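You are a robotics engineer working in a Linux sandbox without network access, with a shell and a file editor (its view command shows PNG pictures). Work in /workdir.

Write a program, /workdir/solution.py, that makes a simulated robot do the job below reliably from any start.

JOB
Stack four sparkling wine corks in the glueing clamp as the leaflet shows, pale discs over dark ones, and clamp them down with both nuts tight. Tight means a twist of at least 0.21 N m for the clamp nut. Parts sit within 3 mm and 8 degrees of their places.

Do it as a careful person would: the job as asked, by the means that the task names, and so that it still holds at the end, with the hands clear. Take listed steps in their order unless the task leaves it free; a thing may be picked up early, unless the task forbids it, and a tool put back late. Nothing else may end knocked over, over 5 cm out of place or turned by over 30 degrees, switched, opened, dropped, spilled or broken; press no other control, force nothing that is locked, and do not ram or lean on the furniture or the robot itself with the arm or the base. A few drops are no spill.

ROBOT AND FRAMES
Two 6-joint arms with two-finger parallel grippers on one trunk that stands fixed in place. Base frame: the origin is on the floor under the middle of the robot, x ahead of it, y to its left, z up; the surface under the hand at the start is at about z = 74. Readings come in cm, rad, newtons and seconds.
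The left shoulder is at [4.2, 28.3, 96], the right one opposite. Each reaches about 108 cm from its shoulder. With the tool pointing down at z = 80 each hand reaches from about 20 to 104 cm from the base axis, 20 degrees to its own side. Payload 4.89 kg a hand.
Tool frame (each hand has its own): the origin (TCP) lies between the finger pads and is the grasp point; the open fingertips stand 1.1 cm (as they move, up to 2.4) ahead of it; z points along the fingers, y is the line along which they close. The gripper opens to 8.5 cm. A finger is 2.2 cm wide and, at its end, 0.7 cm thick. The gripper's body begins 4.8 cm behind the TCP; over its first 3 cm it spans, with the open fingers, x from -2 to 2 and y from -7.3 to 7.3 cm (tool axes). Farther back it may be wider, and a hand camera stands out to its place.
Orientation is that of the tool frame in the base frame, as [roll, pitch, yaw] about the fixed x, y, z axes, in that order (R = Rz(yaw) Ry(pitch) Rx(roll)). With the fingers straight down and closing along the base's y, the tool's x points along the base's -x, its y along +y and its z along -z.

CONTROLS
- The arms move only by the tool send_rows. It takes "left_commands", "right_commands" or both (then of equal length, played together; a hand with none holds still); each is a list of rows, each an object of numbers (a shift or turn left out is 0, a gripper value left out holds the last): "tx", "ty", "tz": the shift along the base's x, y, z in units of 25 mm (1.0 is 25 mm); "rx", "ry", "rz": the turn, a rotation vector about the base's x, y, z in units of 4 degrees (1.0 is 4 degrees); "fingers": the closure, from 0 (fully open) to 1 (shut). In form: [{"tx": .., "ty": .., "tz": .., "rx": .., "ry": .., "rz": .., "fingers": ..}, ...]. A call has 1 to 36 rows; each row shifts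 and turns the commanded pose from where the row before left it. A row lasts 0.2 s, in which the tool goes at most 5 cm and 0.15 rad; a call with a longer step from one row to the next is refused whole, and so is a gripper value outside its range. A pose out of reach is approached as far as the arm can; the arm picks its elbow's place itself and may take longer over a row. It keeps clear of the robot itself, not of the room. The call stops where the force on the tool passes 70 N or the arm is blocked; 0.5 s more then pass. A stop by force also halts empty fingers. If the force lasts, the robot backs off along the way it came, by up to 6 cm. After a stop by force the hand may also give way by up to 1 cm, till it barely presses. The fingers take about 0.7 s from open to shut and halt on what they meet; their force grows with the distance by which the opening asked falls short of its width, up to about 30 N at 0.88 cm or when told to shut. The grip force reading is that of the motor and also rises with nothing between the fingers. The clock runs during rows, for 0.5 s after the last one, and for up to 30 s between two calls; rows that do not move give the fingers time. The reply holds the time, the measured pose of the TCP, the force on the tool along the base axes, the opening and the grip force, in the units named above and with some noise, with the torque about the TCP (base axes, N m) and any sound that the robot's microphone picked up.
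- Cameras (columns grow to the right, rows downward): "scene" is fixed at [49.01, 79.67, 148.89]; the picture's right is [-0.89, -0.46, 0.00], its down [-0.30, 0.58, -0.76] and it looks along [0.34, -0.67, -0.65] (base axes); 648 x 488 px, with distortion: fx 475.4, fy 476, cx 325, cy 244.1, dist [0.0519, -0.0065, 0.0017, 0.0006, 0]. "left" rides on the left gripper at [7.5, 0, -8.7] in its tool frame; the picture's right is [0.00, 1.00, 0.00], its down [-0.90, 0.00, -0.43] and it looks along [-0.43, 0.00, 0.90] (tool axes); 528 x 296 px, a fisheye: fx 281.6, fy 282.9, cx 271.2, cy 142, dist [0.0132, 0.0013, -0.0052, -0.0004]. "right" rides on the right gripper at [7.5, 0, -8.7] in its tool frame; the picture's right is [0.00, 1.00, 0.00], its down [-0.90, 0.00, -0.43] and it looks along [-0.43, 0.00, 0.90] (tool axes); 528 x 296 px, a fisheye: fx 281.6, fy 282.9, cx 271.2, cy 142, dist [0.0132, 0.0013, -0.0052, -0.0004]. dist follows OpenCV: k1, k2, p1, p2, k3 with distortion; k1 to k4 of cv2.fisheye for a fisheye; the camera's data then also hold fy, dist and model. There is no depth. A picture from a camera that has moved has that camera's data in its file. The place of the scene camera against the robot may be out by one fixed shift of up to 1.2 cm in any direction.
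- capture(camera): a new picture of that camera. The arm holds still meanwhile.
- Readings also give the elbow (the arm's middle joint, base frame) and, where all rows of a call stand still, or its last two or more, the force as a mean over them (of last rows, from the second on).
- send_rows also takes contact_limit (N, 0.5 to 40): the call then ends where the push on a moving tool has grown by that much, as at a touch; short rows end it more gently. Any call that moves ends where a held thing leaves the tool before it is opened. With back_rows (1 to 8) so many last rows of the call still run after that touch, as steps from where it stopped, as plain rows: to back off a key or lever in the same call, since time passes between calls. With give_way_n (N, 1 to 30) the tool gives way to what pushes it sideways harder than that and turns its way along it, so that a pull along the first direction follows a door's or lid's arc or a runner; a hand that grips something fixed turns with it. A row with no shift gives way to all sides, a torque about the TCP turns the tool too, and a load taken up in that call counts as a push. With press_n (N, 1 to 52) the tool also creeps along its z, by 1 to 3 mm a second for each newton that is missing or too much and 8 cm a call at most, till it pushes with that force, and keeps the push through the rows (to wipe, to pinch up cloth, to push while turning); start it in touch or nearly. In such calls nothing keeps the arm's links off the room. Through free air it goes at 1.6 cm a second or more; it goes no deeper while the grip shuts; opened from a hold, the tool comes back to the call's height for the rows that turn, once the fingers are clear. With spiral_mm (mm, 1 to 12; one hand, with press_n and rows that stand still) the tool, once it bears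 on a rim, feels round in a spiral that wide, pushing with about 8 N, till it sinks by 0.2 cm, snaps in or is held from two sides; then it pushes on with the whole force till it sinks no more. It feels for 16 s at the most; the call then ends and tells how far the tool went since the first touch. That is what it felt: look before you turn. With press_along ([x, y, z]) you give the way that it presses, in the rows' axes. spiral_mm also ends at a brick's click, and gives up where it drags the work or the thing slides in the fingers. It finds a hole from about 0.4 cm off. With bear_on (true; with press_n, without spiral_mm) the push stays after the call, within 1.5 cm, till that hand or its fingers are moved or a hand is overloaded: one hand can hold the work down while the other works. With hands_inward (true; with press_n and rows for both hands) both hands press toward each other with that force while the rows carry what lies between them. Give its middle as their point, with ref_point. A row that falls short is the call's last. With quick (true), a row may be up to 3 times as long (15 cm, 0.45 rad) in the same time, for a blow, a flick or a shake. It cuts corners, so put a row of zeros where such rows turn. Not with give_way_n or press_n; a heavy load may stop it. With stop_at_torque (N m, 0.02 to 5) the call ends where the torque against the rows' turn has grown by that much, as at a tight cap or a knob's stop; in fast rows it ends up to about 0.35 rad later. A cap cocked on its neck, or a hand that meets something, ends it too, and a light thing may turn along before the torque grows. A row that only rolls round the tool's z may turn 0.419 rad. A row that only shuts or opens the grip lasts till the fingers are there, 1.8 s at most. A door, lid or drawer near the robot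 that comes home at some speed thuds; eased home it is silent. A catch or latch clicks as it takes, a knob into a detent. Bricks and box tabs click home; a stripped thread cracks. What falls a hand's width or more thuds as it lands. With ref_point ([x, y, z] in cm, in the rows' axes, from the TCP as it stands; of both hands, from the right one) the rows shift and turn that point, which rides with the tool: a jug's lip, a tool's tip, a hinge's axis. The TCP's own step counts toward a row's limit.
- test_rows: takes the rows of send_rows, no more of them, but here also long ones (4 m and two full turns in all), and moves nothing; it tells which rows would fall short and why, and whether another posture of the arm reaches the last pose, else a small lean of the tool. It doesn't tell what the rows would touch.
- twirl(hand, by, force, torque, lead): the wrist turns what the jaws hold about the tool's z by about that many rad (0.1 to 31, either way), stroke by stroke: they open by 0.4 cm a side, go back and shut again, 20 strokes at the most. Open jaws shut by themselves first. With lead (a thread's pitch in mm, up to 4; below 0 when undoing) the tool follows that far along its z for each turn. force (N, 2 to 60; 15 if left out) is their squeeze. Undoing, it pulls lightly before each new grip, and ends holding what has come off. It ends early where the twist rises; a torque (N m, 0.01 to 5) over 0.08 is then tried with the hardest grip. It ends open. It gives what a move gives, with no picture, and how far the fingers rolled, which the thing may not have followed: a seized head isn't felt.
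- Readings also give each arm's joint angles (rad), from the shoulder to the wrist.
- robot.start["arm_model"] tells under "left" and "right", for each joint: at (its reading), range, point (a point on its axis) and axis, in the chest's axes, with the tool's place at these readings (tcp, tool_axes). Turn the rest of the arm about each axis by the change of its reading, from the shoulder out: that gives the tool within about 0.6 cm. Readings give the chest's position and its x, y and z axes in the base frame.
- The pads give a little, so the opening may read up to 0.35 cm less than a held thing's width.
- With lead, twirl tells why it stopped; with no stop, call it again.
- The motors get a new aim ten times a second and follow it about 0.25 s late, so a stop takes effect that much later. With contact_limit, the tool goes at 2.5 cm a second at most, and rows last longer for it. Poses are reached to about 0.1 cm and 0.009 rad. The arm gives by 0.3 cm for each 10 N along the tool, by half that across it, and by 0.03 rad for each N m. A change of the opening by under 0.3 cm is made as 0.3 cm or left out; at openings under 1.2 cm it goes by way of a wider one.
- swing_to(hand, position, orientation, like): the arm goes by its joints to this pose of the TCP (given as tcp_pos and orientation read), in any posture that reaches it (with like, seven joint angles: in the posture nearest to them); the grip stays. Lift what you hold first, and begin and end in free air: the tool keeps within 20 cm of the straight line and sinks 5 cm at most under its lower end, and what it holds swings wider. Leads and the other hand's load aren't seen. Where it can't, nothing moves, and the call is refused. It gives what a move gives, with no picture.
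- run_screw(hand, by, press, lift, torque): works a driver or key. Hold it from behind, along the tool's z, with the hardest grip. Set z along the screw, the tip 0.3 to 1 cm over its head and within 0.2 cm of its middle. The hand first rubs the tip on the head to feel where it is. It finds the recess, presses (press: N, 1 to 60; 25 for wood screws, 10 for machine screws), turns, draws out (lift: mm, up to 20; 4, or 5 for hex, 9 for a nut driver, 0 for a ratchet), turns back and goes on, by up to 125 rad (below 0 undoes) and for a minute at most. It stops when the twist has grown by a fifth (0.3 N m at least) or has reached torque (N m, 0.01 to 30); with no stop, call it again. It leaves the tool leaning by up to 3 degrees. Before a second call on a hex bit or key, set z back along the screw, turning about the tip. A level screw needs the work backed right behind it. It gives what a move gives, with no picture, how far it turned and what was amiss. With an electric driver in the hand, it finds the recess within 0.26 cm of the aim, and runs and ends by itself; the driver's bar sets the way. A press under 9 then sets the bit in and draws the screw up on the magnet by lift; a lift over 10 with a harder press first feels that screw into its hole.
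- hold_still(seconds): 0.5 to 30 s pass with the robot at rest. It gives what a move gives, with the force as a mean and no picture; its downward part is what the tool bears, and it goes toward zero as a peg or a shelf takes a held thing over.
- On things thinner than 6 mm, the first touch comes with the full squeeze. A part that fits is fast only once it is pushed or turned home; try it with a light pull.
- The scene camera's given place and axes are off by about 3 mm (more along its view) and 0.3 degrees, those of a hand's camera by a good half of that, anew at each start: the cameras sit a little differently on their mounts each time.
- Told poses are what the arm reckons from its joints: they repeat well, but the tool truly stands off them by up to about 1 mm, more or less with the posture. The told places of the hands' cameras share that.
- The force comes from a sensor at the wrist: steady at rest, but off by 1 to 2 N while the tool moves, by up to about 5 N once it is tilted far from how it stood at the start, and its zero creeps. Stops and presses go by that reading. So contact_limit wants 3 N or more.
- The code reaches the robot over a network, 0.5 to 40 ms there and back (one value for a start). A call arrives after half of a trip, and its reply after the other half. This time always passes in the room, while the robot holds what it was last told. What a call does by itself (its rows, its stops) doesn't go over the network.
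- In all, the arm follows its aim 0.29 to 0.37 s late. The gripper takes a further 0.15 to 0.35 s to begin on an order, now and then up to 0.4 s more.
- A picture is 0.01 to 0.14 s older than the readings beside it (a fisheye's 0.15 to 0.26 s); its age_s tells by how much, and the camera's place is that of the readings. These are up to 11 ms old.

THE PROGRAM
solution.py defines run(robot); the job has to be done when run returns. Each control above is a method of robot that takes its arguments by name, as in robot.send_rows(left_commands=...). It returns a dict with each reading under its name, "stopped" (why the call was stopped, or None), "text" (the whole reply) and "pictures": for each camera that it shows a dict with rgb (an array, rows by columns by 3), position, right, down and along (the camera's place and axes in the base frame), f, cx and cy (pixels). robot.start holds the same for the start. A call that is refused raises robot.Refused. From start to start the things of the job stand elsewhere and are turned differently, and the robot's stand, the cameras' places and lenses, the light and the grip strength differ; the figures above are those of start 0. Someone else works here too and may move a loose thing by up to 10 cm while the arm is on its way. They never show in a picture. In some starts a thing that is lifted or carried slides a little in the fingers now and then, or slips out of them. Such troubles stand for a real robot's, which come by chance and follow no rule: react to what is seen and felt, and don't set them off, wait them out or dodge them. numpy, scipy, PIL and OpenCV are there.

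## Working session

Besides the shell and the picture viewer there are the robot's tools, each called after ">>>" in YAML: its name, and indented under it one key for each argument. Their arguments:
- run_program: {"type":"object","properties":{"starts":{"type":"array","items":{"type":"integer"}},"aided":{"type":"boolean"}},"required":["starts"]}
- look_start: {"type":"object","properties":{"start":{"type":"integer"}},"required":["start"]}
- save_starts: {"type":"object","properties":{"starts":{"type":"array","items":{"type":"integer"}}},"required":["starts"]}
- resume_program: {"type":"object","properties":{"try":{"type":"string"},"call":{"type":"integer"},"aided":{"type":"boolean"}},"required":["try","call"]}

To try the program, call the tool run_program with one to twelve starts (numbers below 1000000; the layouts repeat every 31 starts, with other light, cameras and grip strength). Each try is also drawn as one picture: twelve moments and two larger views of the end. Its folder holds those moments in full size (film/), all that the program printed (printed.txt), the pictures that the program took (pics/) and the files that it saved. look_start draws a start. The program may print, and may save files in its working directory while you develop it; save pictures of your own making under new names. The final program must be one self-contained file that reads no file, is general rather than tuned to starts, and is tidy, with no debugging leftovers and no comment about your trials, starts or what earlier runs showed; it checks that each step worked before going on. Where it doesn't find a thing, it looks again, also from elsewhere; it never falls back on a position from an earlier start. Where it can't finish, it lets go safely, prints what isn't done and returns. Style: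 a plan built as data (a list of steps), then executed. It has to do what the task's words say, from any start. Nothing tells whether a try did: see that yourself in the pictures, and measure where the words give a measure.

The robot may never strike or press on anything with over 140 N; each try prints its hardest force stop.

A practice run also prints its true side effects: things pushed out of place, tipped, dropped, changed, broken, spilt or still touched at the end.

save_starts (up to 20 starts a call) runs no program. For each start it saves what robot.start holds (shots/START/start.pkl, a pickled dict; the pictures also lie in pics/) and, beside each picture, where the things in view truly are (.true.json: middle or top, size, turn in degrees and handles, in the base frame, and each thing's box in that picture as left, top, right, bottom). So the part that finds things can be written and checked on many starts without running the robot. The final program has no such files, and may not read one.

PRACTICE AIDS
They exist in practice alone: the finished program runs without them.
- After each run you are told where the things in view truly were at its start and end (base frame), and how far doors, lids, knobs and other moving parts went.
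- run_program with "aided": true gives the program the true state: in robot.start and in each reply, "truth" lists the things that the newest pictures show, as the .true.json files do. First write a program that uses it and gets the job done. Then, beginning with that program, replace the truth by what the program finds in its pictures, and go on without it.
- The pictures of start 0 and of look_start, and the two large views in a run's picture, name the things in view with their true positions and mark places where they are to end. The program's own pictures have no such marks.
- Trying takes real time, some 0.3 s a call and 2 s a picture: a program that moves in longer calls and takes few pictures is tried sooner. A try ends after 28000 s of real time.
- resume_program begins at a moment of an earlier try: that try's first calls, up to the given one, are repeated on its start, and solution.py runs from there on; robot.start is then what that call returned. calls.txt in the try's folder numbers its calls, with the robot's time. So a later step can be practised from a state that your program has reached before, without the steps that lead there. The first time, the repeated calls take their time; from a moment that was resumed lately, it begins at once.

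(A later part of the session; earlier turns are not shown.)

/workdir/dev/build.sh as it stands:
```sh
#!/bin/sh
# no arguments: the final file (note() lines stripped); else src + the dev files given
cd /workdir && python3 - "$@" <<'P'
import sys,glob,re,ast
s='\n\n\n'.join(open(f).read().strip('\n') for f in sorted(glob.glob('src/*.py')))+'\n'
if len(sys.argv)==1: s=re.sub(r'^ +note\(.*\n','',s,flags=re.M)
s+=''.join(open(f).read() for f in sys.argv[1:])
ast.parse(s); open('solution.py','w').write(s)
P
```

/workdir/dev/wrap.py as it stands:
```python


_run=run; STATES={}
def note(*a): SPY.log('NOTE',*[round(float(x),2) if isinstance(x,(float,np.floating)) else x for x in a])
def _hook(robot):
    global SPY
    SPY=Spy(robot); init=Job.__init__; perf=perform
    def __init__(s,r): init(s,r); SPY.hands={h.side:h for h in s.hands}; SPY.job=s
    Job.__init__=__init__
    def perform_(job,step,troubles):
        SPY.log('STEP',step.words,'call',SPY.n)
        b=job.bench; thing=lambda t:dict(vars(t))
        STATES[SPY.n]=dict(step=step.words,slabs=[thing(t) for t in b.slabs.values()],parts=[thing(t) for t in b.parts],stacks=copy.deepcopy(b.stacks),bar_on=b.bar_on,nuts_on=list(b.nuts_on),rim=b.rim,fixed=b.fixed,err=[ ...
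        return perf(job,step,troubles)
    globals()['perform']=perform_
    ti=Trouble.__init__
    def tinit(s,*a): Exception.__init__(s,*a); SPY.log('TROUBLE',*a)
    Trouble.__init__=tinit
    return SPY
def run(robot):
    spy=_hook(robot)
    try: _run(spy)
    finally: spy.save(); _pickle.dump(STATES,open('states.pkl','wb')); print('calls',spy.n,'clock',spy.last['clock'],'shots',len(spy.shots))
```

View /workdir/tmp/m.png

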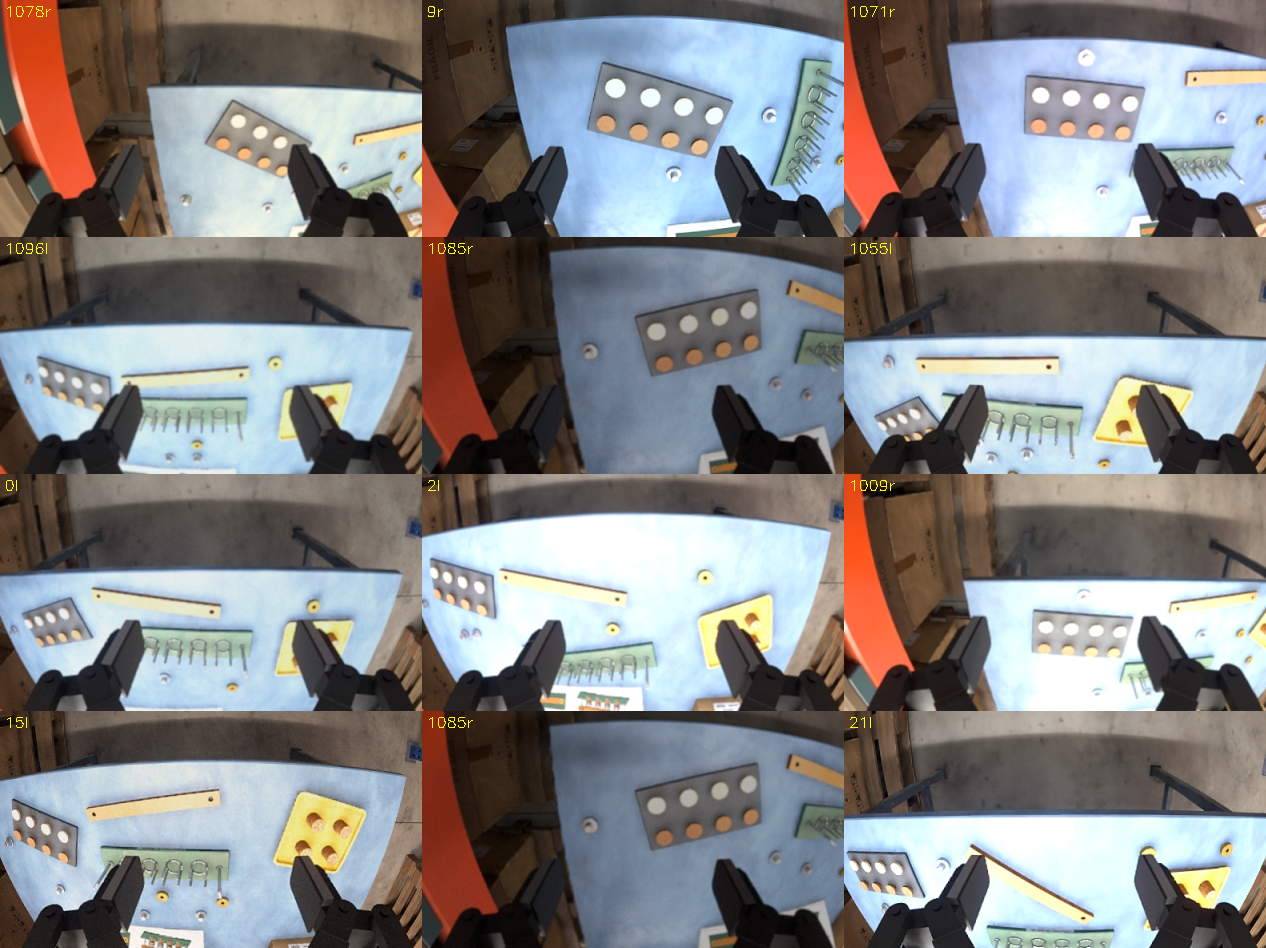

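```bash
cd /workdir && sh dev/build.sh dev/spy.py dev/wrap.py
```

```text
(no output)
```

>>> run_program:
  starts: [115,117,1072,1047,1022,1078,1054,1085,1071,1046,1082,1058]
  aided: false

```text
start 115: the program ran to its end; ended at 1233 s after 430 calls; force stops 0; side effects: none; picture: runs/042_start115/film.png
truly, at the start (base frame, cm): clamp base middle [78.2, 12.0, 79.5], turned -93.0 degrees; cork body middle [82.0, 43.4, 76.2], turned -97.0 degrees; dark cork disc middle [80.4, -15.4, 76.1], turned -90.0 degrees; pale cork disc middle [74.0, -15.4, 76.1], turned -90.0 degrees; press pad middle [93.8, 13.4, 75.2], turned -132.0 degrees; cork body middle [82.9, 50.6, 76.2], turned -97.0 degrees; dark cork disc middle [80.4, -21.0, 76.1], turned -90.0 degrees; pale cork disc middle [74.0, -21.0, 76.1], turned -90.0 degrees; press pad middle [89.0, -22.8, 75.2], turned -82.0 degrees; cork body middle [75.3, 44.3, 76.2], turned -97.0 degrees; dark cork disc middle [80.4, -26.6, 76.1], turned -90.0 degrees; pale cork disc middle [74.0, -26.6, 76.1], turned -90.0 degrees; press pad middle [87.7, 3.4, 75.2], turned -178.0 degrees; cork body middle [76.2, 51.4, 76.2], turned -97.0 degrees; dark cork disc middle [80.3, -32.2, 76.1], turned -90.0 degrees; pale cork disc middle [73.9, -32.2, 76.1], turned -90.0 degrees
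truly, at the end (base frame, cm): clamp base middle [78.2, 12.0, 79.5], turned -93.0 degrees; cork body middle [77.8, 3.6, 77.2], turned -100.0 degrees; dark cork disc middle [78.6, 20.4, 79.3], turned -145.0 degrees; pale cork disc middle [78.6, 20.4, 79.9], turned -93.0 degrees; press pad middle [78.6, 20.3, 81.4], turned -164.0 degrees; cork body middle [78.3, 14.8, 77.2], turned -100.0 degrees; dark cork disc middle [78.0, 9.2, 79.3], turned -93.0 degrees; pale cork disc middle [78.0, 9.2, 79.8], turned -92.0 degrees; press pad middle [77.9, 3.6, 81.3], turned -85.0 degrees; cork body middle [78.1, 9.2, 77.2], turned -100.0 degrees; dark cork disc middle [77.8, 3.6, 79.3], turned -88.0 degrees; pale cork disc middle [77.8, 3.6, 79.8], turned -93.0 degrees; press pad middle [78.4, 14.8, 81.3], turned 179.0 degrees; cork body middle [78.6, 20.4, 77.2], turned -94.0 degrees; dark cork disc middle [78.3, 14.8, 79.3], turned 27.0 degrees; pale cork disc middle [78.3, 14.8, 79.9], turned 28.0 degrees
Done: four corks are stacked and both nuts are tight.
calls 430 clock 1232.8 shots 83

start 117: the program ran to its end; ended at 1543 s after 584 calls; force stops 0; side effects: none; picture: runs/042_start117/film.png
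truly, at the start (base frame, cm): clamp base middle [94.3, 8.4, 79.5], turned -75.0 degrees; cork body middle [89.1, 42.5, 76.2], turned -122.0 degrees; dark cork disc middle [80.5, -19.1, 76.1], turned -119.0 degrees; pale cork disc middle [74.9, -16.0, 76.1], turned -119.0 degrees; press pad middle [95.7, -20.5, 75.2], turned 47.0 degrees; cork body middle [92.9, 48.6, 76.2], turned -122.0 degrees; dark cork disc middle [77.8, -24.0, 76.1], turned -119.0 degrees; pale cork disc middle [72.2, -20.9, 76.1], turned -119.0 degrees; press pad middle [92.0, -43.7, 75.2], turned 107.0 degrees; cork body middle [83.3, 46.1, 76.2], turned -122.0 degrees; dark cork disc middle [75.1, -28.9, 76.1], turned -119.0 degrees; pale cork disc middle [69.5, -25.8, 76.1], turned -119.0 degrees; press pad middle [82.4, 0.2, 75.2], turned -175.0 degrees; cork body middle [87.1, 52.2, 76.2], turned -122.0 degrees; dark cork disc middle [72.4, -33.8, 76.1], turned -119.0 degrees; pale cork disc middle [66.8, -30.7, 76.1], turned -119.0 degrees
truly, at the end (base frame, cm): clamp base middle [88.7, 7.1, 79.5], turned -95.0 degrees; cork body middle [87.9, -1.2, 77.2], turned -117.0 degrees; dark cork disc middle [89.5, 15.5, 79.3], turned -23.0 degrees; pale cork disc middle [89.5, 15.5, 79.9], turned -113.0 degrees; press pad middle [88.5, 4.3, 81.4], turned 51.0 degrees; cork body middle [88.9, 9.9, 77.2], turned -116.0 degrees; dark cork disc middle [88.4, 4.3, 79.3], turned -151.0 degrees; pale cork disc middle [89.0, 9.9, 79.9], turned -114.0 degrees; press pad middle [89.0, 9.8, 81.4], turned -76.0 degrees; cork body middle [88.4, 4.3, 77.2], turned -117.0 degrees; dark cork disc middle [89.0, 9.9, 79.3], turned -172.0 degrees; pale cork disc middle [88.4, 4.3, 79.9], turned -133.0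 degrees; press pad middle [89.5, 15.4, 81.3], turned -170.0 degrees; cork body middle [89.5, 15.5, 77.2], turned -117.0 degrees; dark cork disc middle [87.9, -1.3, 79.3], turned 14.0 degrees; pale cork disc middle [88.0, -1.3, 79.9], turned -24.0 degrees
put a dark disc into cage 2: the dark disc does not go in
put a pad into cage 2: a part has fallen onto the clamp
Done: four corks are stacked and both nuts are tight.
calls 584 clock 1542.6 shots 125

start 1072: the program ran to its end; ended at 1325 s after 465 calls; force stops 0; side effects: none; picture: runs/042_start1072/film.png
truly, at the start (base frame, cm): clamp base middle [85.7, 9.8, 79.5], turned -124.0 degrees; cork body middle [80.0, 43.7, 76.2], turned -70.0 degrees; dark cork disc middle [73.7, -13.4, 76.1], turned -96.0 degrees; pale cork disc middle [67.3, -12.7, 76.1], turned -96.0 degrees; press pad middle [64.9, -39.5, 75.2], turned -146.0 degrees; cork body middle [77.5, 50.5, 76.2], turned -70.0 degrees; dark cork disc middle [73.1, -18.9, 76.1], turned -96.0 degrees; pale cork disc middle [66.8, -18.3, 76.1], turned -96.0 degrees; press pad middle [91.4, -15.0, 75.2], turned 62.0 degrees; cork body middle [73.6, 41.4, 76.2], turned -70.0 degrees; dark cork disc middle [72.6, -24.5, 76.1], turned -96.0 degrees; pale cork disc middle [66.2, -23.8, 76.1], turned -96.0 degrees; press pad middle [84.6, -15.7, 75.2], turned 66.0 degrees; cork body middle [71.1, 48.1, 76.2], turned -70.0 degrees; dark cork disc middle [72.0, -30.1, 76.1], turned -96.0 degrees; pale cork disc middle [65.6, -29.4, 76.1], turned -96.0 degrees
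truly, at the end (base frame, cm): clamp base middle [85.5, 9.8, 79.5], turned -119.0 degrees; cork body middle [86.9, 12.2, 77.2], turned -67.0 degrees; dark cork disc middle [89.6, 17.1, 79.3], turned -95.0 degrees; pale cork disc middle [89.6, 17.1, 79.9], turned -83.0 degrees; press pad middle [86.9, 12.3, 81.4], turned 4.0 degrees; cork body middle [89.6, 17.1, 77.2], turned -67.0 degrees; dark cork disc middle [86.9, 12.2, 79.3], turned -102.0 degrees; pale cork disc middle [86.9, 12.2, 79.9], turned -82.0 degrees; press pad middle [84.3, 7.3, 81.3], turned 73.0 degrees; cork body middle [81.5, 2.4, 77.2], turned -67.0 degrees; dark cork disc middle [84.2, 7.4, 79.3], turned -97.0 degrees; pale cork disc middle [84.2, 7.3, 79.9], turned -82.0 degrees; press pad middle [89.7, 17.1, 81.4], turned 148.0 degrees; cork body middle [84.2, 7.3, 77.2], turned -68.0 degrees; dark cork disc middle [81.5, 2.4, 79.3], turned -84.0 degrees; pale cork disc middle [81.5, 2.4, 79.8], turned -84.0 degrees
Done: four corks are stacked and both nuts are tight.
calls 465 clock 1324.7 shots 93

start 1047: the program ran to its end; ended at 1295 s after 473 calls; force stops 0; side effects: none; picture: runs/042_start1047/film.png
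truly, at the start (base frame, cm): clamp base middle [94.3, 8.4, 79.5], turned -75.0 degrees; cork body middle [89.1, 42.5, 76.2], turned -122.0 degrees; dark cork disc middle [80.5, -19.1, 76.1], turned -119.0 degrees; pale cork disc middle [74.9, -16.0, 76.1], turned -119.0 degrees; press pad middle [95.7, -20.5, 75.2], turned 47.0 degrees; cork body middle [92.9, 48.6, 76.2], turned -122.0 degrees; dark cork disc middle [77.8, -24.0, 76.1], turned -119.0 degrees; pale cork disc middle [72.2, -20.9, 76.1], turned -119.0 degrees; press pad middle [92.0, -43.7, 75.2], turned 107.0 degrees; cork body middle [83.3, 46.1, 76.2], turned -122.0 degrees; dark cork disc middle [75.1, -28.9, 76.1], turned -119.0 degrees; pale cork disc middle [69.5, -25.8, 76.1], turned -119.0 degrees; press pad middle [82.4, 0.2, 75.2], turned -175.0 degrees; cork body middle [87.1, 52.2, 76.2], turned -122.0 degrees; dark cork disc middle [72.4, -33.8, 76.1], turned -119.0 degrees; pale cork disc middle [66.8, -30.7, 76.1], turned -119.0 degrees
truly, at the end (base frame, cm): clamp base middle [88.7, 6.4, 79.5], turned -96.0 degrees; cork body middle [87.8, -2.0, 77.2], turned -117.0 degrees; dark cork disc middle [89.7, 14.7, 79.3], turned -26.0 degrees; pale cork disc middle [89.7, 14.7, 79.9], turned -115.0 degrees; press pad middle [88.5, 3.6, 81.4], turned 50.0 degrees; cork body middle [89.0, 9.1, 77.2], turned -118.0 degrees; dark cork disc middle [89.1, 9.1, 79.3], turned -154.0 degrees; pale cork disc middle [89.1, 9.1, 79.9], turned -115.0 degrees; press pad middle [89.1, 9.1, 81.3], turned -99.0 degrees; cork body middle [88.4, 3.6, 77.2], turned -119.0 degrees; dark cork disc middle [87.8, -2.0, 79.3], turned -57.0 degrees; pale cork disc middle [88.4, 3.6, 79.9], turned -134.0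 degrees; press pad middle [89.7, 14.7, 81.3], turned -172.0 degrees; cork body middle [89.7, 14.7, 77.2], turned -118.0 degrees; dark cork disc middle [88.4, 3.6, 79.3], turned -5.0 degrees; pale cork disc middle [87.8, -2.0, 79.9], turned -25.0 degrees
Done: four corks are stacked and both nuts are tight.
calls 473 clock 1295.0 shots 93

start 1022: the program ran to its end; ended at 1296 s after 451 calls; force stops 0; side effects: none; picture: runs/042_start1022/film.png
truly, at the start (base frame, cm): clamp base middle [84.9, 21.7, 79.5], turned 179.0 degrees; cork body middle [77.4, 39.9, 76.2], turned -96.0 degrees; dark cork disc middle [78.2, -13.6, 76.1], turned -90.0 degrees; pale cork disc middle [71.8, -13.6, 76.1], turned -90.0 degrees; press pad middle [69.1, -42.0, 75.2], turned -126.0 degrees; cork body middle [78.2, 47.1, 76.2], turned -96.0 degrees; dark cork disc middle [78.2, -19.2, 76.1], turned -90.0 degrees; pale cork disc middle [71.8, -19.2, 76.1], turned -90.0 degrees; press pad middle [81.5, -41.3, 75.2], turned 72.0 degrees; cork body middle [70.6, 40.7, 76.2], turned -96.0 degrees; dark cork disc middle [78.2, -24.8, 76.1], turned -90.0 degrees; pale cork disc middle [71.8, -24.8, 76.1], turned -90.0 degrees; press pad middle [66.7, -2.7, 75.2], turned 26.0 degrees; cork body middle [71.4, 47.8, 76.2], turned -96.0 degrees; dark cork disc middle [78.2, -30.4, 76.1], turned -90.0 degrees; pale cork disc middle [71.8, -30.4, 76.1], turned -90.0 degrees
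truly, at the end (base frame, cm): clamp base middle [79.6, 21.5, 79.5], turned 179.0 degrees; cork body middle [82.4, 21.5, 77.2], turned -97.0 degrees; dark cork disc middle [82.4, 21.5, 79.3], turned -91.0 degrees; pale cork disc middle [76.8, 21.6, 79.9], turned -93.0 degrees; press pad middle [71.2, 21.7, 81.4], turned -46.0 degrees; pale cork disc middle [82.4, 21.5, 79.8], turned -90.0 degrees; press pad middle [82.4, 21.5, 81.3], turned 124.0 degrees; cork body middle [71.2, 21.7, 77.2], turned -97.0 degrees; dark cork disc middle [71.2, 21.7, 79.3], turned -91.0 degrees; cork body middle [76.8, 21.6, 77.2], turned -96.0 degrees; dark cork disc middle [76.8, 21.6, 79.3], turned -91.0 degrees; pale cork disc middle [71.2, 21.7, 79.9], turned -91.0 degrees; press pad middle [76.8, 21.6, 81.3], turned -126.0 degrees; clamp bar middle [79.7, 21.6, 83.1], turned -1.0 degrees; clamp nut middle [92.4, 21.2, 84.3], turned 128.0 degrees; clamp nut middle [66.8, 21.8, 84.5], turned -10.0 degrees
Done: four corks are stacked and both nuts are tight.
calls 451 clock 1295.8 shots 91

start 1078: the program ran to its end; ended at 1559 s after 561 calls; force stops 0; side effects: none; picture: runs/042_start1078/film.png
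truly, at the start (base frame, cm): clamp base middle [94.3, 8.4, 79.5], turned -75.0 degrees; cork body middle [89.1, 42.5, 76.2], turned -122.0 degrees; dark cork disc middle [80.5, -19.1, 76.1], turned -119.0 degrees; pale cork disc middle [74.9, -16.0, 76.1], turned -119.0 degrees; press pad middle [95.7, -20.5, 75.2], turned 47.0 degrees; cork body middle [92.9, 48.6, 76.2], turned -122.0 degrees; dark cork disc middle [77.8, -24.0, 76.1], turned -119.0 degrees; pale cork disc middle [72.2, -20.9, 76.1], turned -119.0 degrees; press pad middle [92.0, -43.7, 75.2], turned 107.0 degrees; cork body middle [83.3, 46.1, 76.2], turned -122.0 degrees; dark cork disc middle [75.1, -28.9, 76.1], turned -119.0 degrees; pale cork disc middle [69.5, -25.8, 76.1], turned -119.0 degrees; press pad middle [82.4, 0.2, 75.2], turned -175.0 degrees; cork body middle [87.1, 52.2, 76.2], turned -122.0 degrees; dark cork disc middle [72.4, -33.8, 76.1], turned -119.0 degrees; pale cork disc middle [66.8, -30.7, 76.1], turned -119.0 degrees
truly, at the end (base frame, cm): clamp base middle [88.7, 6.4, 79.5], turned -96.0 degrees; cork body middle [87.8, -2.0, 77.2], turned -117.0 degrees; dark cork disc middle [89.5, 14.8, 79.3], turned -22.0 degrees; pale cork disc middle [89.5, 14.8, 79.8], turned -113.0 degrees; press pad middle [88.3, 3.6, 81.4], turned 51.0 degrees; cork body middle [88.9, 9.2, 77.2], turned -118.0 degrees; dark cork disc middle [89.0, 9.2, 79.3], turned -153.0 degrees; pale cork disc middle [88.9, 9.2, 79.9], turned -114.0 degrees; press pad middle [88.9, 9.1, 81.3], turned -94.0 degrees; cork body middle [88.4, 3.6, 77.2], turned -118.0 degrees; dark cork disc middle [87.7, -1.9, 79.3], turned -43.0 degrees; pale cork disc middle [88.3, 3.6, 79.9], turned -132.0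 degrees; press pad middle [89.5, 14.7, 81.3], turned -168.0 degrees; cork body middle [89.6, 14.8, 77.2], turned -117.0 degrees; dark cork disc middle [88.3, 3.6, 79.3], turned -6.0 degrees; pale cork disc middle [87.7, -1.9, 79.9], turned -25.0 degrees
bring the clamp within reach: the pad is not where it was
put a pad into cage 2: a part has fallen onto the clamp
Done: four corks are stacked and both nuts are tight.
calls 561 clock 1559.0 shots 121

start 1054: the program ran to its end; ended at 1206 s after 415 calls; force stops 0; side effects: none; picture: runs/042_start1054/film.png
truly, at the start (base frame, cm): clamp base middle [77.8, 15.3, 79.5], turned 89.0 degrees; cork body middle [84.0, 43.1, 76.2], turned -91.0 degrees; dark cork disc middle [75.9, -13.7, 76.1], turned -75.0 degrees; pale cork disc middle [69.8, -15.3, 76.1], turned -75.0 degrees; press pad middle [93.6, -15.2, 75.2], turned 124.0 degrees; cork body middle [84.2, 50.3, 76.2], turned -91.0 degrees; dark cork disc middle [77.4, -19.1, 76.1], turned -75.0 degrees; pale cork disc middle [71.2, -20.7, 76.1], turned -75.0 degrees; press pad middle [78.5, -43.7, 75.2], turned -112.0 degrees; cork body middle [77.2, 43.3, 76.2], turned -91.0 degrees; dark cork disc middle [78.8, -24.5, 76.1], turned -75.0 degrees; pale cork disc middle [72.6, -26.2, 76.1], turned -75.0 degrees; press pad middle [90.5, 8.1, 75.2], turned 135.0 degrees; cork body middle [77.4, 50.5, 76.2], turned -91.0 degrees; dark cork disc middle [80.2, -29.9, 76.1], turned -75.0 degrees; pale cork disc middle [74.0, -31.6, 76.1], turned -75.0 degrees
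truly, at the end (base frame, cm): clamp base middle [77.6, 15.3, 79.5], turned 89.0 degrees; cork body middle [77.6, 12.5, 77.2], turned -93.0 degrees; dark cork disc middle [77.9, 23.6, 79.3], turned -74.0 degrees; pale cork disc middle [77.9, 23.6, 79.9], turned -74.0 degrees; press pad middle [77.6, 12.5, 81.4], turned 143.0 degrees; cork body middle [77.7, 18.1, 77.2], turned -93.0 degrees; dark cork disc middle [77.7, 18.1, 79.3], turned -119.0 degrees; pale cork disc middle [77.7, 18.0, 79.9], turned -78.0 degrees; press pad middle [77.7, 18.0, 81.4], turned 42.0 degrees; cork body middle [77.5, 6.9, 77.2], turned -91.0 degrees; dark cork disc middle [77.6, 12.5, 79.3], turned -75.0 degrees; pale cork disc middle [77.5, 6.8, 79.9], turned -72.0 degrees; press pad middle [77.9, 23.7, 81.3], turned 124.0 degrees; cork body middle [77.9, 23.6, 77.2], turned -91.0 degrees; dark cork disc middle [77.4, 6.8, 79.3], turned -72.0 degrees; pale cork disc middle [77.6, 12.4, 79.9], turned 34.0 degrees
Done: four corks are stacked and both nuts are tight.
calls 415 clock 1205.7 shots 79

start 1085: the program ran to its end; ended at 1161 s after 411 calls; force stops 0; side effects: none; picture: runs/042_start1085/film.png
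truly, at the start (base frame, cm): clamp base middle [77.8, 15.3, 79.5], turned 89.0 degrees; cork body middle [84.0, 43.1, 76.2], turned -91.0 degrees; dark cork disc middle [75.9, -13.7, 76.1], turned -75.0 degrees; pale cork disc middle [69.8, -15.3, 76.1], turned -75.0 degrees; press pad middle [93.6, -15.2, 75.2], turned 124.0 degrees; cork body middle [84.2, 50.3, 76.2], turned -91.0 degrees; dark cork disc middle [77.4, -19.1, 76.1], turned -75.0 degrees; pale cork disc middle [71.2, -20.7, 76.1], turned -75.0 degrees; press pad middle [78.5, -43.7, 75.2], turned -112.0 degrees; cork body middle [77.2, 43.3, 76.2], turned -91.0 degrees; dark cork disc middle [78.8, -24.5, 76.1], turned -75.0 degrees; pale cork disc middle [72.6, -26.2, 76.1], turned -75.0 degrees; press pad middle [90.5, 8.1, 75.2], turned 135.0 degrees; cork body middle [77.4, 50.5, 76.2], turned -91.0 degrees; dark cork disc middle [80.2, -29.9, 76.1], turned -75.0 degrees; pale cork disc middle [74.0, -31.6, 76.1], turned -75.0 degrees
truly, at the end (base frame, cm): clamp base middle [77.8, 15.3, 79.5], turned 89.0 degrees; cork body middle [77.7, 12.5, 77.2], turned -92.0 degrees; dark cork disc middle [78.0, 23.7, 79.3], turned -74.0 degrees; pale cork disc middle [78.0, 23.7, 79.8], turned -74.0 degrees; press pad middle [77.8, 12.5, 81.4], turned 143.0 degrees; cork body middle [77.9, 18.1, 77.2], turned -93.0 degrees; dark cork disc middle [77.9, 18.1, 79.3], turned -109.0 degrees; pale cork disc middle [77.8, 18.1, 79.9], turned -77.0 degrees; press pad middle [77.9, 18.1, 81.3], turned 49.0 degrees; cork body middle [77.6, 6.9, 77.2], turned -92.0 degrees; dark cork disc middle [77.7, 12.5, 79.3], turned -76.0 degrees; pale cork disc middle [77.6, 6.9, 79.9], turned -74.0 degrees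; press pad middle [78.1, 23.7, 81.3], turned 124.0 degrees; cork body middle [78.0, 23.7, 77.2], turned -91.0 degrees; dark cork disc middle [77.6, 6.9, 79.3], turned -73.0 degrees; pale cork disc middle [77.7, 12.5, 79.9], turned 34.0 degrees
Done: four corks are stacked and both nuts are tight.
calls 411 clock 1160.8 shots 79

start 1071: the program ran to its end; ended at 1445 s after 539 calls; force stops 0; side effects: none; picture: runs/042_start1071/film.png
truly, at the start (base frame, cm): clamp base middle [87.7, 3.6, 79.5], turned 88.0 degrees; cork body middle [75.4, 37.6, 76.2], turned -117.0 degrees; dark cork disc middle [78.0, -15.4, 76.1], turned -96.0 degrees; pale cork disc middle [71.6, -14.8, 76.1], turned -96.0 degrees; press pad middle [75.4, 9.8, 75.2], turned -28.0 degrees; cork body middle [78.6, 44.0, 76.2], turned -117.0 degrees; dark cork disc middle [77.4, -21.0, 76.1], turned -96.0 degrees; pale cork disc middle [71.0, -20.4, 76.1], turned -96.0 degrees; press pad middle [63.4, -23.4, 75.2], turned 100.0 degrees; cork body middle [69.3, 40.7, 76.2], turned -117.0 degrees; dark cork disc middle [76.9, -26.6, 76.1], turned -96.0 degrees; pale cork disc middle [70.5, -26.0, 76.1], turned -96.0 degrees; press pad middle [97.2, -1.3, 75.2], turned 144.0 degrees; cork body middle [72.6, 47.1, 76.2], turned -117.0 degrees; dark cork disc middle [76.3, -32.2, 76.1], turned -96.0 degrees; pale cork disc middle [70.0, -31.5, 76.1], turned -96.0 degrees
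truly, at the end (base frame, cm): clamp base middle [87.8, 3.6, 79.5], turned 88.0 degrees; cork body middle [87.5, -4.8, 77.2], turned -118.0 degrees; dark cork disc middle [88.0, 12.0, 79.3], turned -96.0 degrees; pale cork disc middle [88.0, 12.0, 79.9], turned -94.0 degrees; press pad middle [88.1, 11.9, 81.4], turned -30.0 degrees; cork body middle [87.9, 6.3, 77.2], turned -119.0 degrees; dark cork disc middle [87.8, 6.3, 79.3], turned 179.0 degrees; pale cork disc middle [87.9, 6.4, 79.9], turned -95.0 degrees; press pad middle [87.9, 6.3, 81.3], turned 98.0 degrees; cork body middle [87.7, 0.8, 77.2], turned -119.0 degrees; dark cork disc middle [87.5, -4.8, 79.2], turned -91.0 degrees; pale cork disc middle [87.5, -4.8, 79.8], turned -92.0 degrees; press pad middle [87.7, 0.8, 81.3], turned -137.0 degrees; cork body middle [88.0, 11.9, 77.2], turned -118.0 degrees; dark cork disc middle [87.7, 0.8, 79.3], turned 23.0 degrees; pale cork disc middle [87.7, 0.8, 79.8], turned 15.0 degrees
put a dark disc into cage 2: the dark disc does not go in
lay the bar on the pads: the part slipped out of the fingers
Done: four corks are stacked and both nuts are tight.
calls 539 clock 1444.8 shots 112

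start 1046: the program ran to its end; ended at 1434 s after 546 calls; force stops 0; side effects: none; picture: runs/042_start1046/film.png
truly, at the start (base frame, cm): clamp base middle [88.6, 14.1, 79.5], turned 142.0 degrees; cork body middle [83.4, 38.6, 76.2], turned -86.0 degrees; dark cork disc middle [79.3, -9.9, 76.1], turned -84.0 degrees; pale cork disc middle [72.9, -10.6, 76.1], turned -84.0 degrees; press pad middle [64.4, -21.7, 75.2], turned 172.0 degrees; cork body middle [82.9, 45.8, 76.2], turned -86.0 degrees; dark cork disc middle [79.9, -15.5, 76.1], turned -84.0 degrees; pale cork disc middle [73.5, -16.1, 76.1], turned -84.0 degrees; press pad middle [65.2, -32.6, 75.2], turned 171.0 degrees; cork body middle [76.6, 38.1, 76.2], turned -86.0 degrees; dark cork disc middle [80.4, -21.1, 76.1], turned -84.0 degrees; pale cork disc middle [74.1, -21.7, 76.1], turned -84.0 degrees; press pad middle [90.5, -21.0, 75.2], turned 178.0 degrees; cork body middle [76.1, 45.3, 76.2], turned -86.0 degrees; dark cork disc middle [81.0, -26.6, 76.1], turned -84.0 degrees; pale cork disc middle [74.6, -27.3, 76.1], turned -84.0 degrees
truly, at the end (base frame, cm): clamp base middle [79.1, 20.0, 79.5], turned 147.0 degrees; dark cork disc middle [72.0, 24.6, 79.3], turned -87.0 degrees; pale cork disc middle [72.1, 24.6, 79.9], turned -87.0 degrees; press pad middle [72.0, 24.5, 81.4], turned 169.0 degrees; cork body middle [81.4, 18.5, 77.2], turned -88.0 degrees; dark cork disc middle [76.8, 21.5, 79.3], turned -87.0 degrees; pale cork disc middle [76.8, 21.5, 79.9], turned -87.0 degrees; press pad middle [76.8, 21.5, 81.3], turned 168.0 degrees; cork body middle [76.7, 21.5, 77.2], turned -88.0 degrees; dark cork disc middle [81.5, 18.5, 79.3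], turned -87.0 degrees; pale cork disc middle [81.5, 18.5, 79.9], turned -87.0 degrees; cork body middle [72.0, 24.6, 77.2], turned -88.0 degrees; press pad middle [81.5, 18.5, 81.3], turned 78.0 degrees; clamp bar middle [79.1, 20.0, 83.1], turned -33.0 degrees; clamp nut middle [68.3, 27.0, 84.5], turned -21.0 degrees; clamp nut middle [89.8, 13.1, 84.4], turned -60.0 degrees
bring the clamp within reach: the part slipped out of the fingers
put a pale disc into cage 4: the part slipped out of the fingers
Done: four corks are stacked and both nuts are tight.
calls 546 clock 1433.7 shots 118

start 1082: the program ran to its end; ended at 1357 s after 505 calls; force stops 0; side effects: none; picture: runs/042_start1082/film.png
truly, at the start (base frame, cm): clamp base middle [84.6, 19.4, 79.5], turned -179.0 degrees; cork body middle [79.8, 41.1, 76.2], turned -102.0 degrees; dark cork disc middle [87.6, -13.7, 76.1], turned -94.0 degrees; pale cork disc middle [81.2, -13.3, 76.1], turned -94.0 degrees; press pad middle [97.5, -35.4, 75.2], turned 130.0 degrees; cork body middle [81.3, 48.2, 76.2], turned -102.0 degrees; dark cork disc middle [87.2, -19.3, 76.1], turned -94.0 degrees; pale cork disc middle [80.8, -18.8, 76.1], turned -94.0 degrees; press pad middle [76.6, 3.3, 75.2], turned 169.0 degrees; cork body middle [73.1, 42.6, 76.2], turned -102.0 degrees; dark cork disc middle [86.8, -24.9, 76.1], turned -94.0 degrees; pale cork disc middle [80.4, -24.4, 76.1], turned -94.0 degrees; press pad middle [63.5, -22.5, 75.2], turned -58.0 degrees; cork body middle [74.7, 49.6, 76.2], turned -102.0 degrees; dark cork disc middle [86.4, -30.5, 76.1], turned -94.0 degrees; pale cork disc middle [80.0, -30.0, 76.1], turned -94.0 degrees
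truly, at the end (base frame, cm): clamp base middle [79.4, 20.4, 79.5], turned -179.0 degrees; cork body middle [82.2, 20.5, 77.2], turned -102.0 degrees; dark cork disc middle [87.8, 20.6, 79.3], turned -75.0 degrees; pale cork disc middle [87.8, 20.6, 79.9], turned -72.0 degrees; press pad middle [76.7, 20.4, 81.4], turned 170.0 degrees; cork body middle [87.8, 20.5, 77.2], turned -101.0 degrees; dark cork disc middle [82.2, 20.5, 79.3], turned -92.0 degrees; pale cork disc middle [82.2, 20.5, 79.9], turned -84.0 degrees; press pad middle [82.2, 20.5, 81.3], turned 169.0 degrees; cork body middle [71.0, 20.3, 77.2], turned -101.0 degrees; dark cork disc middle [71.0, 20.4, 79.3], turned -90.0 degrees; pale cork disc middle [76.6, 20.5, 79.9], turned -92.0 degrees; press pad middle [71.1, 20.3, 81.4], turned -56.0 degrees; cork body middle [76.7, 20.4, 77.2], turned -102.0 degrees; dark cork disc middle [76.6, 20.4, 79.3], turned -83.0 degrees; pale cork disc middle [71.1, 20.4, 79.9], turned -89.0 degrees
put a pad into cage 1: the fingers did not shut on the pad
Done: four corks are stacked and both nuts are tight.
calls 505 clock 1357.0 shots 107

start 1058: the program ran to its end; ended at 1354 s after 472 calls; force stops 0; side effects: none; picture: runs/042_start1058/film.png
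truly, at the start (base frame, cm): clamp base middle [81.8, 6.5, 79.5], turned -86.0 degrees; cork body middle [82.8, 41.7, 76.2], turned -102.0 degrees; dark cork disc middle [74.4, -14.9, 76.1], turned -77.0 degrees; pale cork disc middle [68.2, -16.3, 76.1], turned -77.0 degrees; press pad middle [86.1, -30.9, 75.2], turned 78.0 degrees; cork body middle [84.3, 48.7, 76.2], turned -102.0 degrees; dark cork disc middle [75.6, -20.4, 76.1], turned -77.0 degrees; pale cork disc middle [69.4, -21.8, 76.1], turned -77.0 degrees; press pad middle [98.8, -2.2, 75.2], turned 7.0 degrees; cork body middle [76.2, 43.0, 76.2], turned -102.0 degrees; dark cork disc middle [76.8, -25.9, 76.1], turned -77.0 degrees; pale cork disc middle [70.6, -27.2, 76.1], turned -77.0 degrees; press pad middle [94.6, 8.2, 75.2], turned 13.0 degrees; cork body middle [77.6, 50.1, 76.2], turned -102.0 degrees; dark cork disc middle [78.0, -31.3, 76.1], turned -77.0 degrees; pale cork disc middle [71.8, -32.7, 76.1], turned -77.0 degrees
truly, at the end (base frame, cm): clamp base middle [81.6, 6.6, 79.5], turned -85.0 degrees; cork body middle [82.4, -1.8, 77.2], turned -98.0 degrees; dark cork disc middle [80.9, 14.9, 79.3], turned -71.0 degrees; pale cork disc middle [81.0, 14.9, 79.8], turned -74.0 degrees; press pad middle [82.4, -1.8, 81.4], turned -85.0 degrees; cork body middle [81.4, 9.4, 77.2], turned -102.0 degrees; dark cork disc middle [81.9, 3.8, 79.3], turned -71.0 degrees; pale cork disc middle [81.9, 3.7, 79.9], turned -69.0 degrees; press pad middle [81.4, 9.3, 81.3], turned 72.0 degrees; cork body middle [81.9, 3.8, 77.2], turned -97.0 degrees; dark cork disc middle [82.4, -1.8, 79.3], turned -70.0 degrees; pale cork disc middle [82.3, -1.8, 79.9], turned -69.0 degrees; press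 pad middle [80.9, 14.9, 81.3], turned -42.0 degrees; cork body middle [80.9, 14.9, 77.2], turned -96.0 degrees; dark cork disc middle [81.4, 9.4, 79.3], turned 26.0 degrees; pale cork disc middle [81.4, 9.3, 79.8], turned 167.0 degrees
put a pad into cage 4: the fingers did not shut on the pad
Done: four corks are stacked and both nuts are tight.
calls 472 clock 1354.5 shots 96
```

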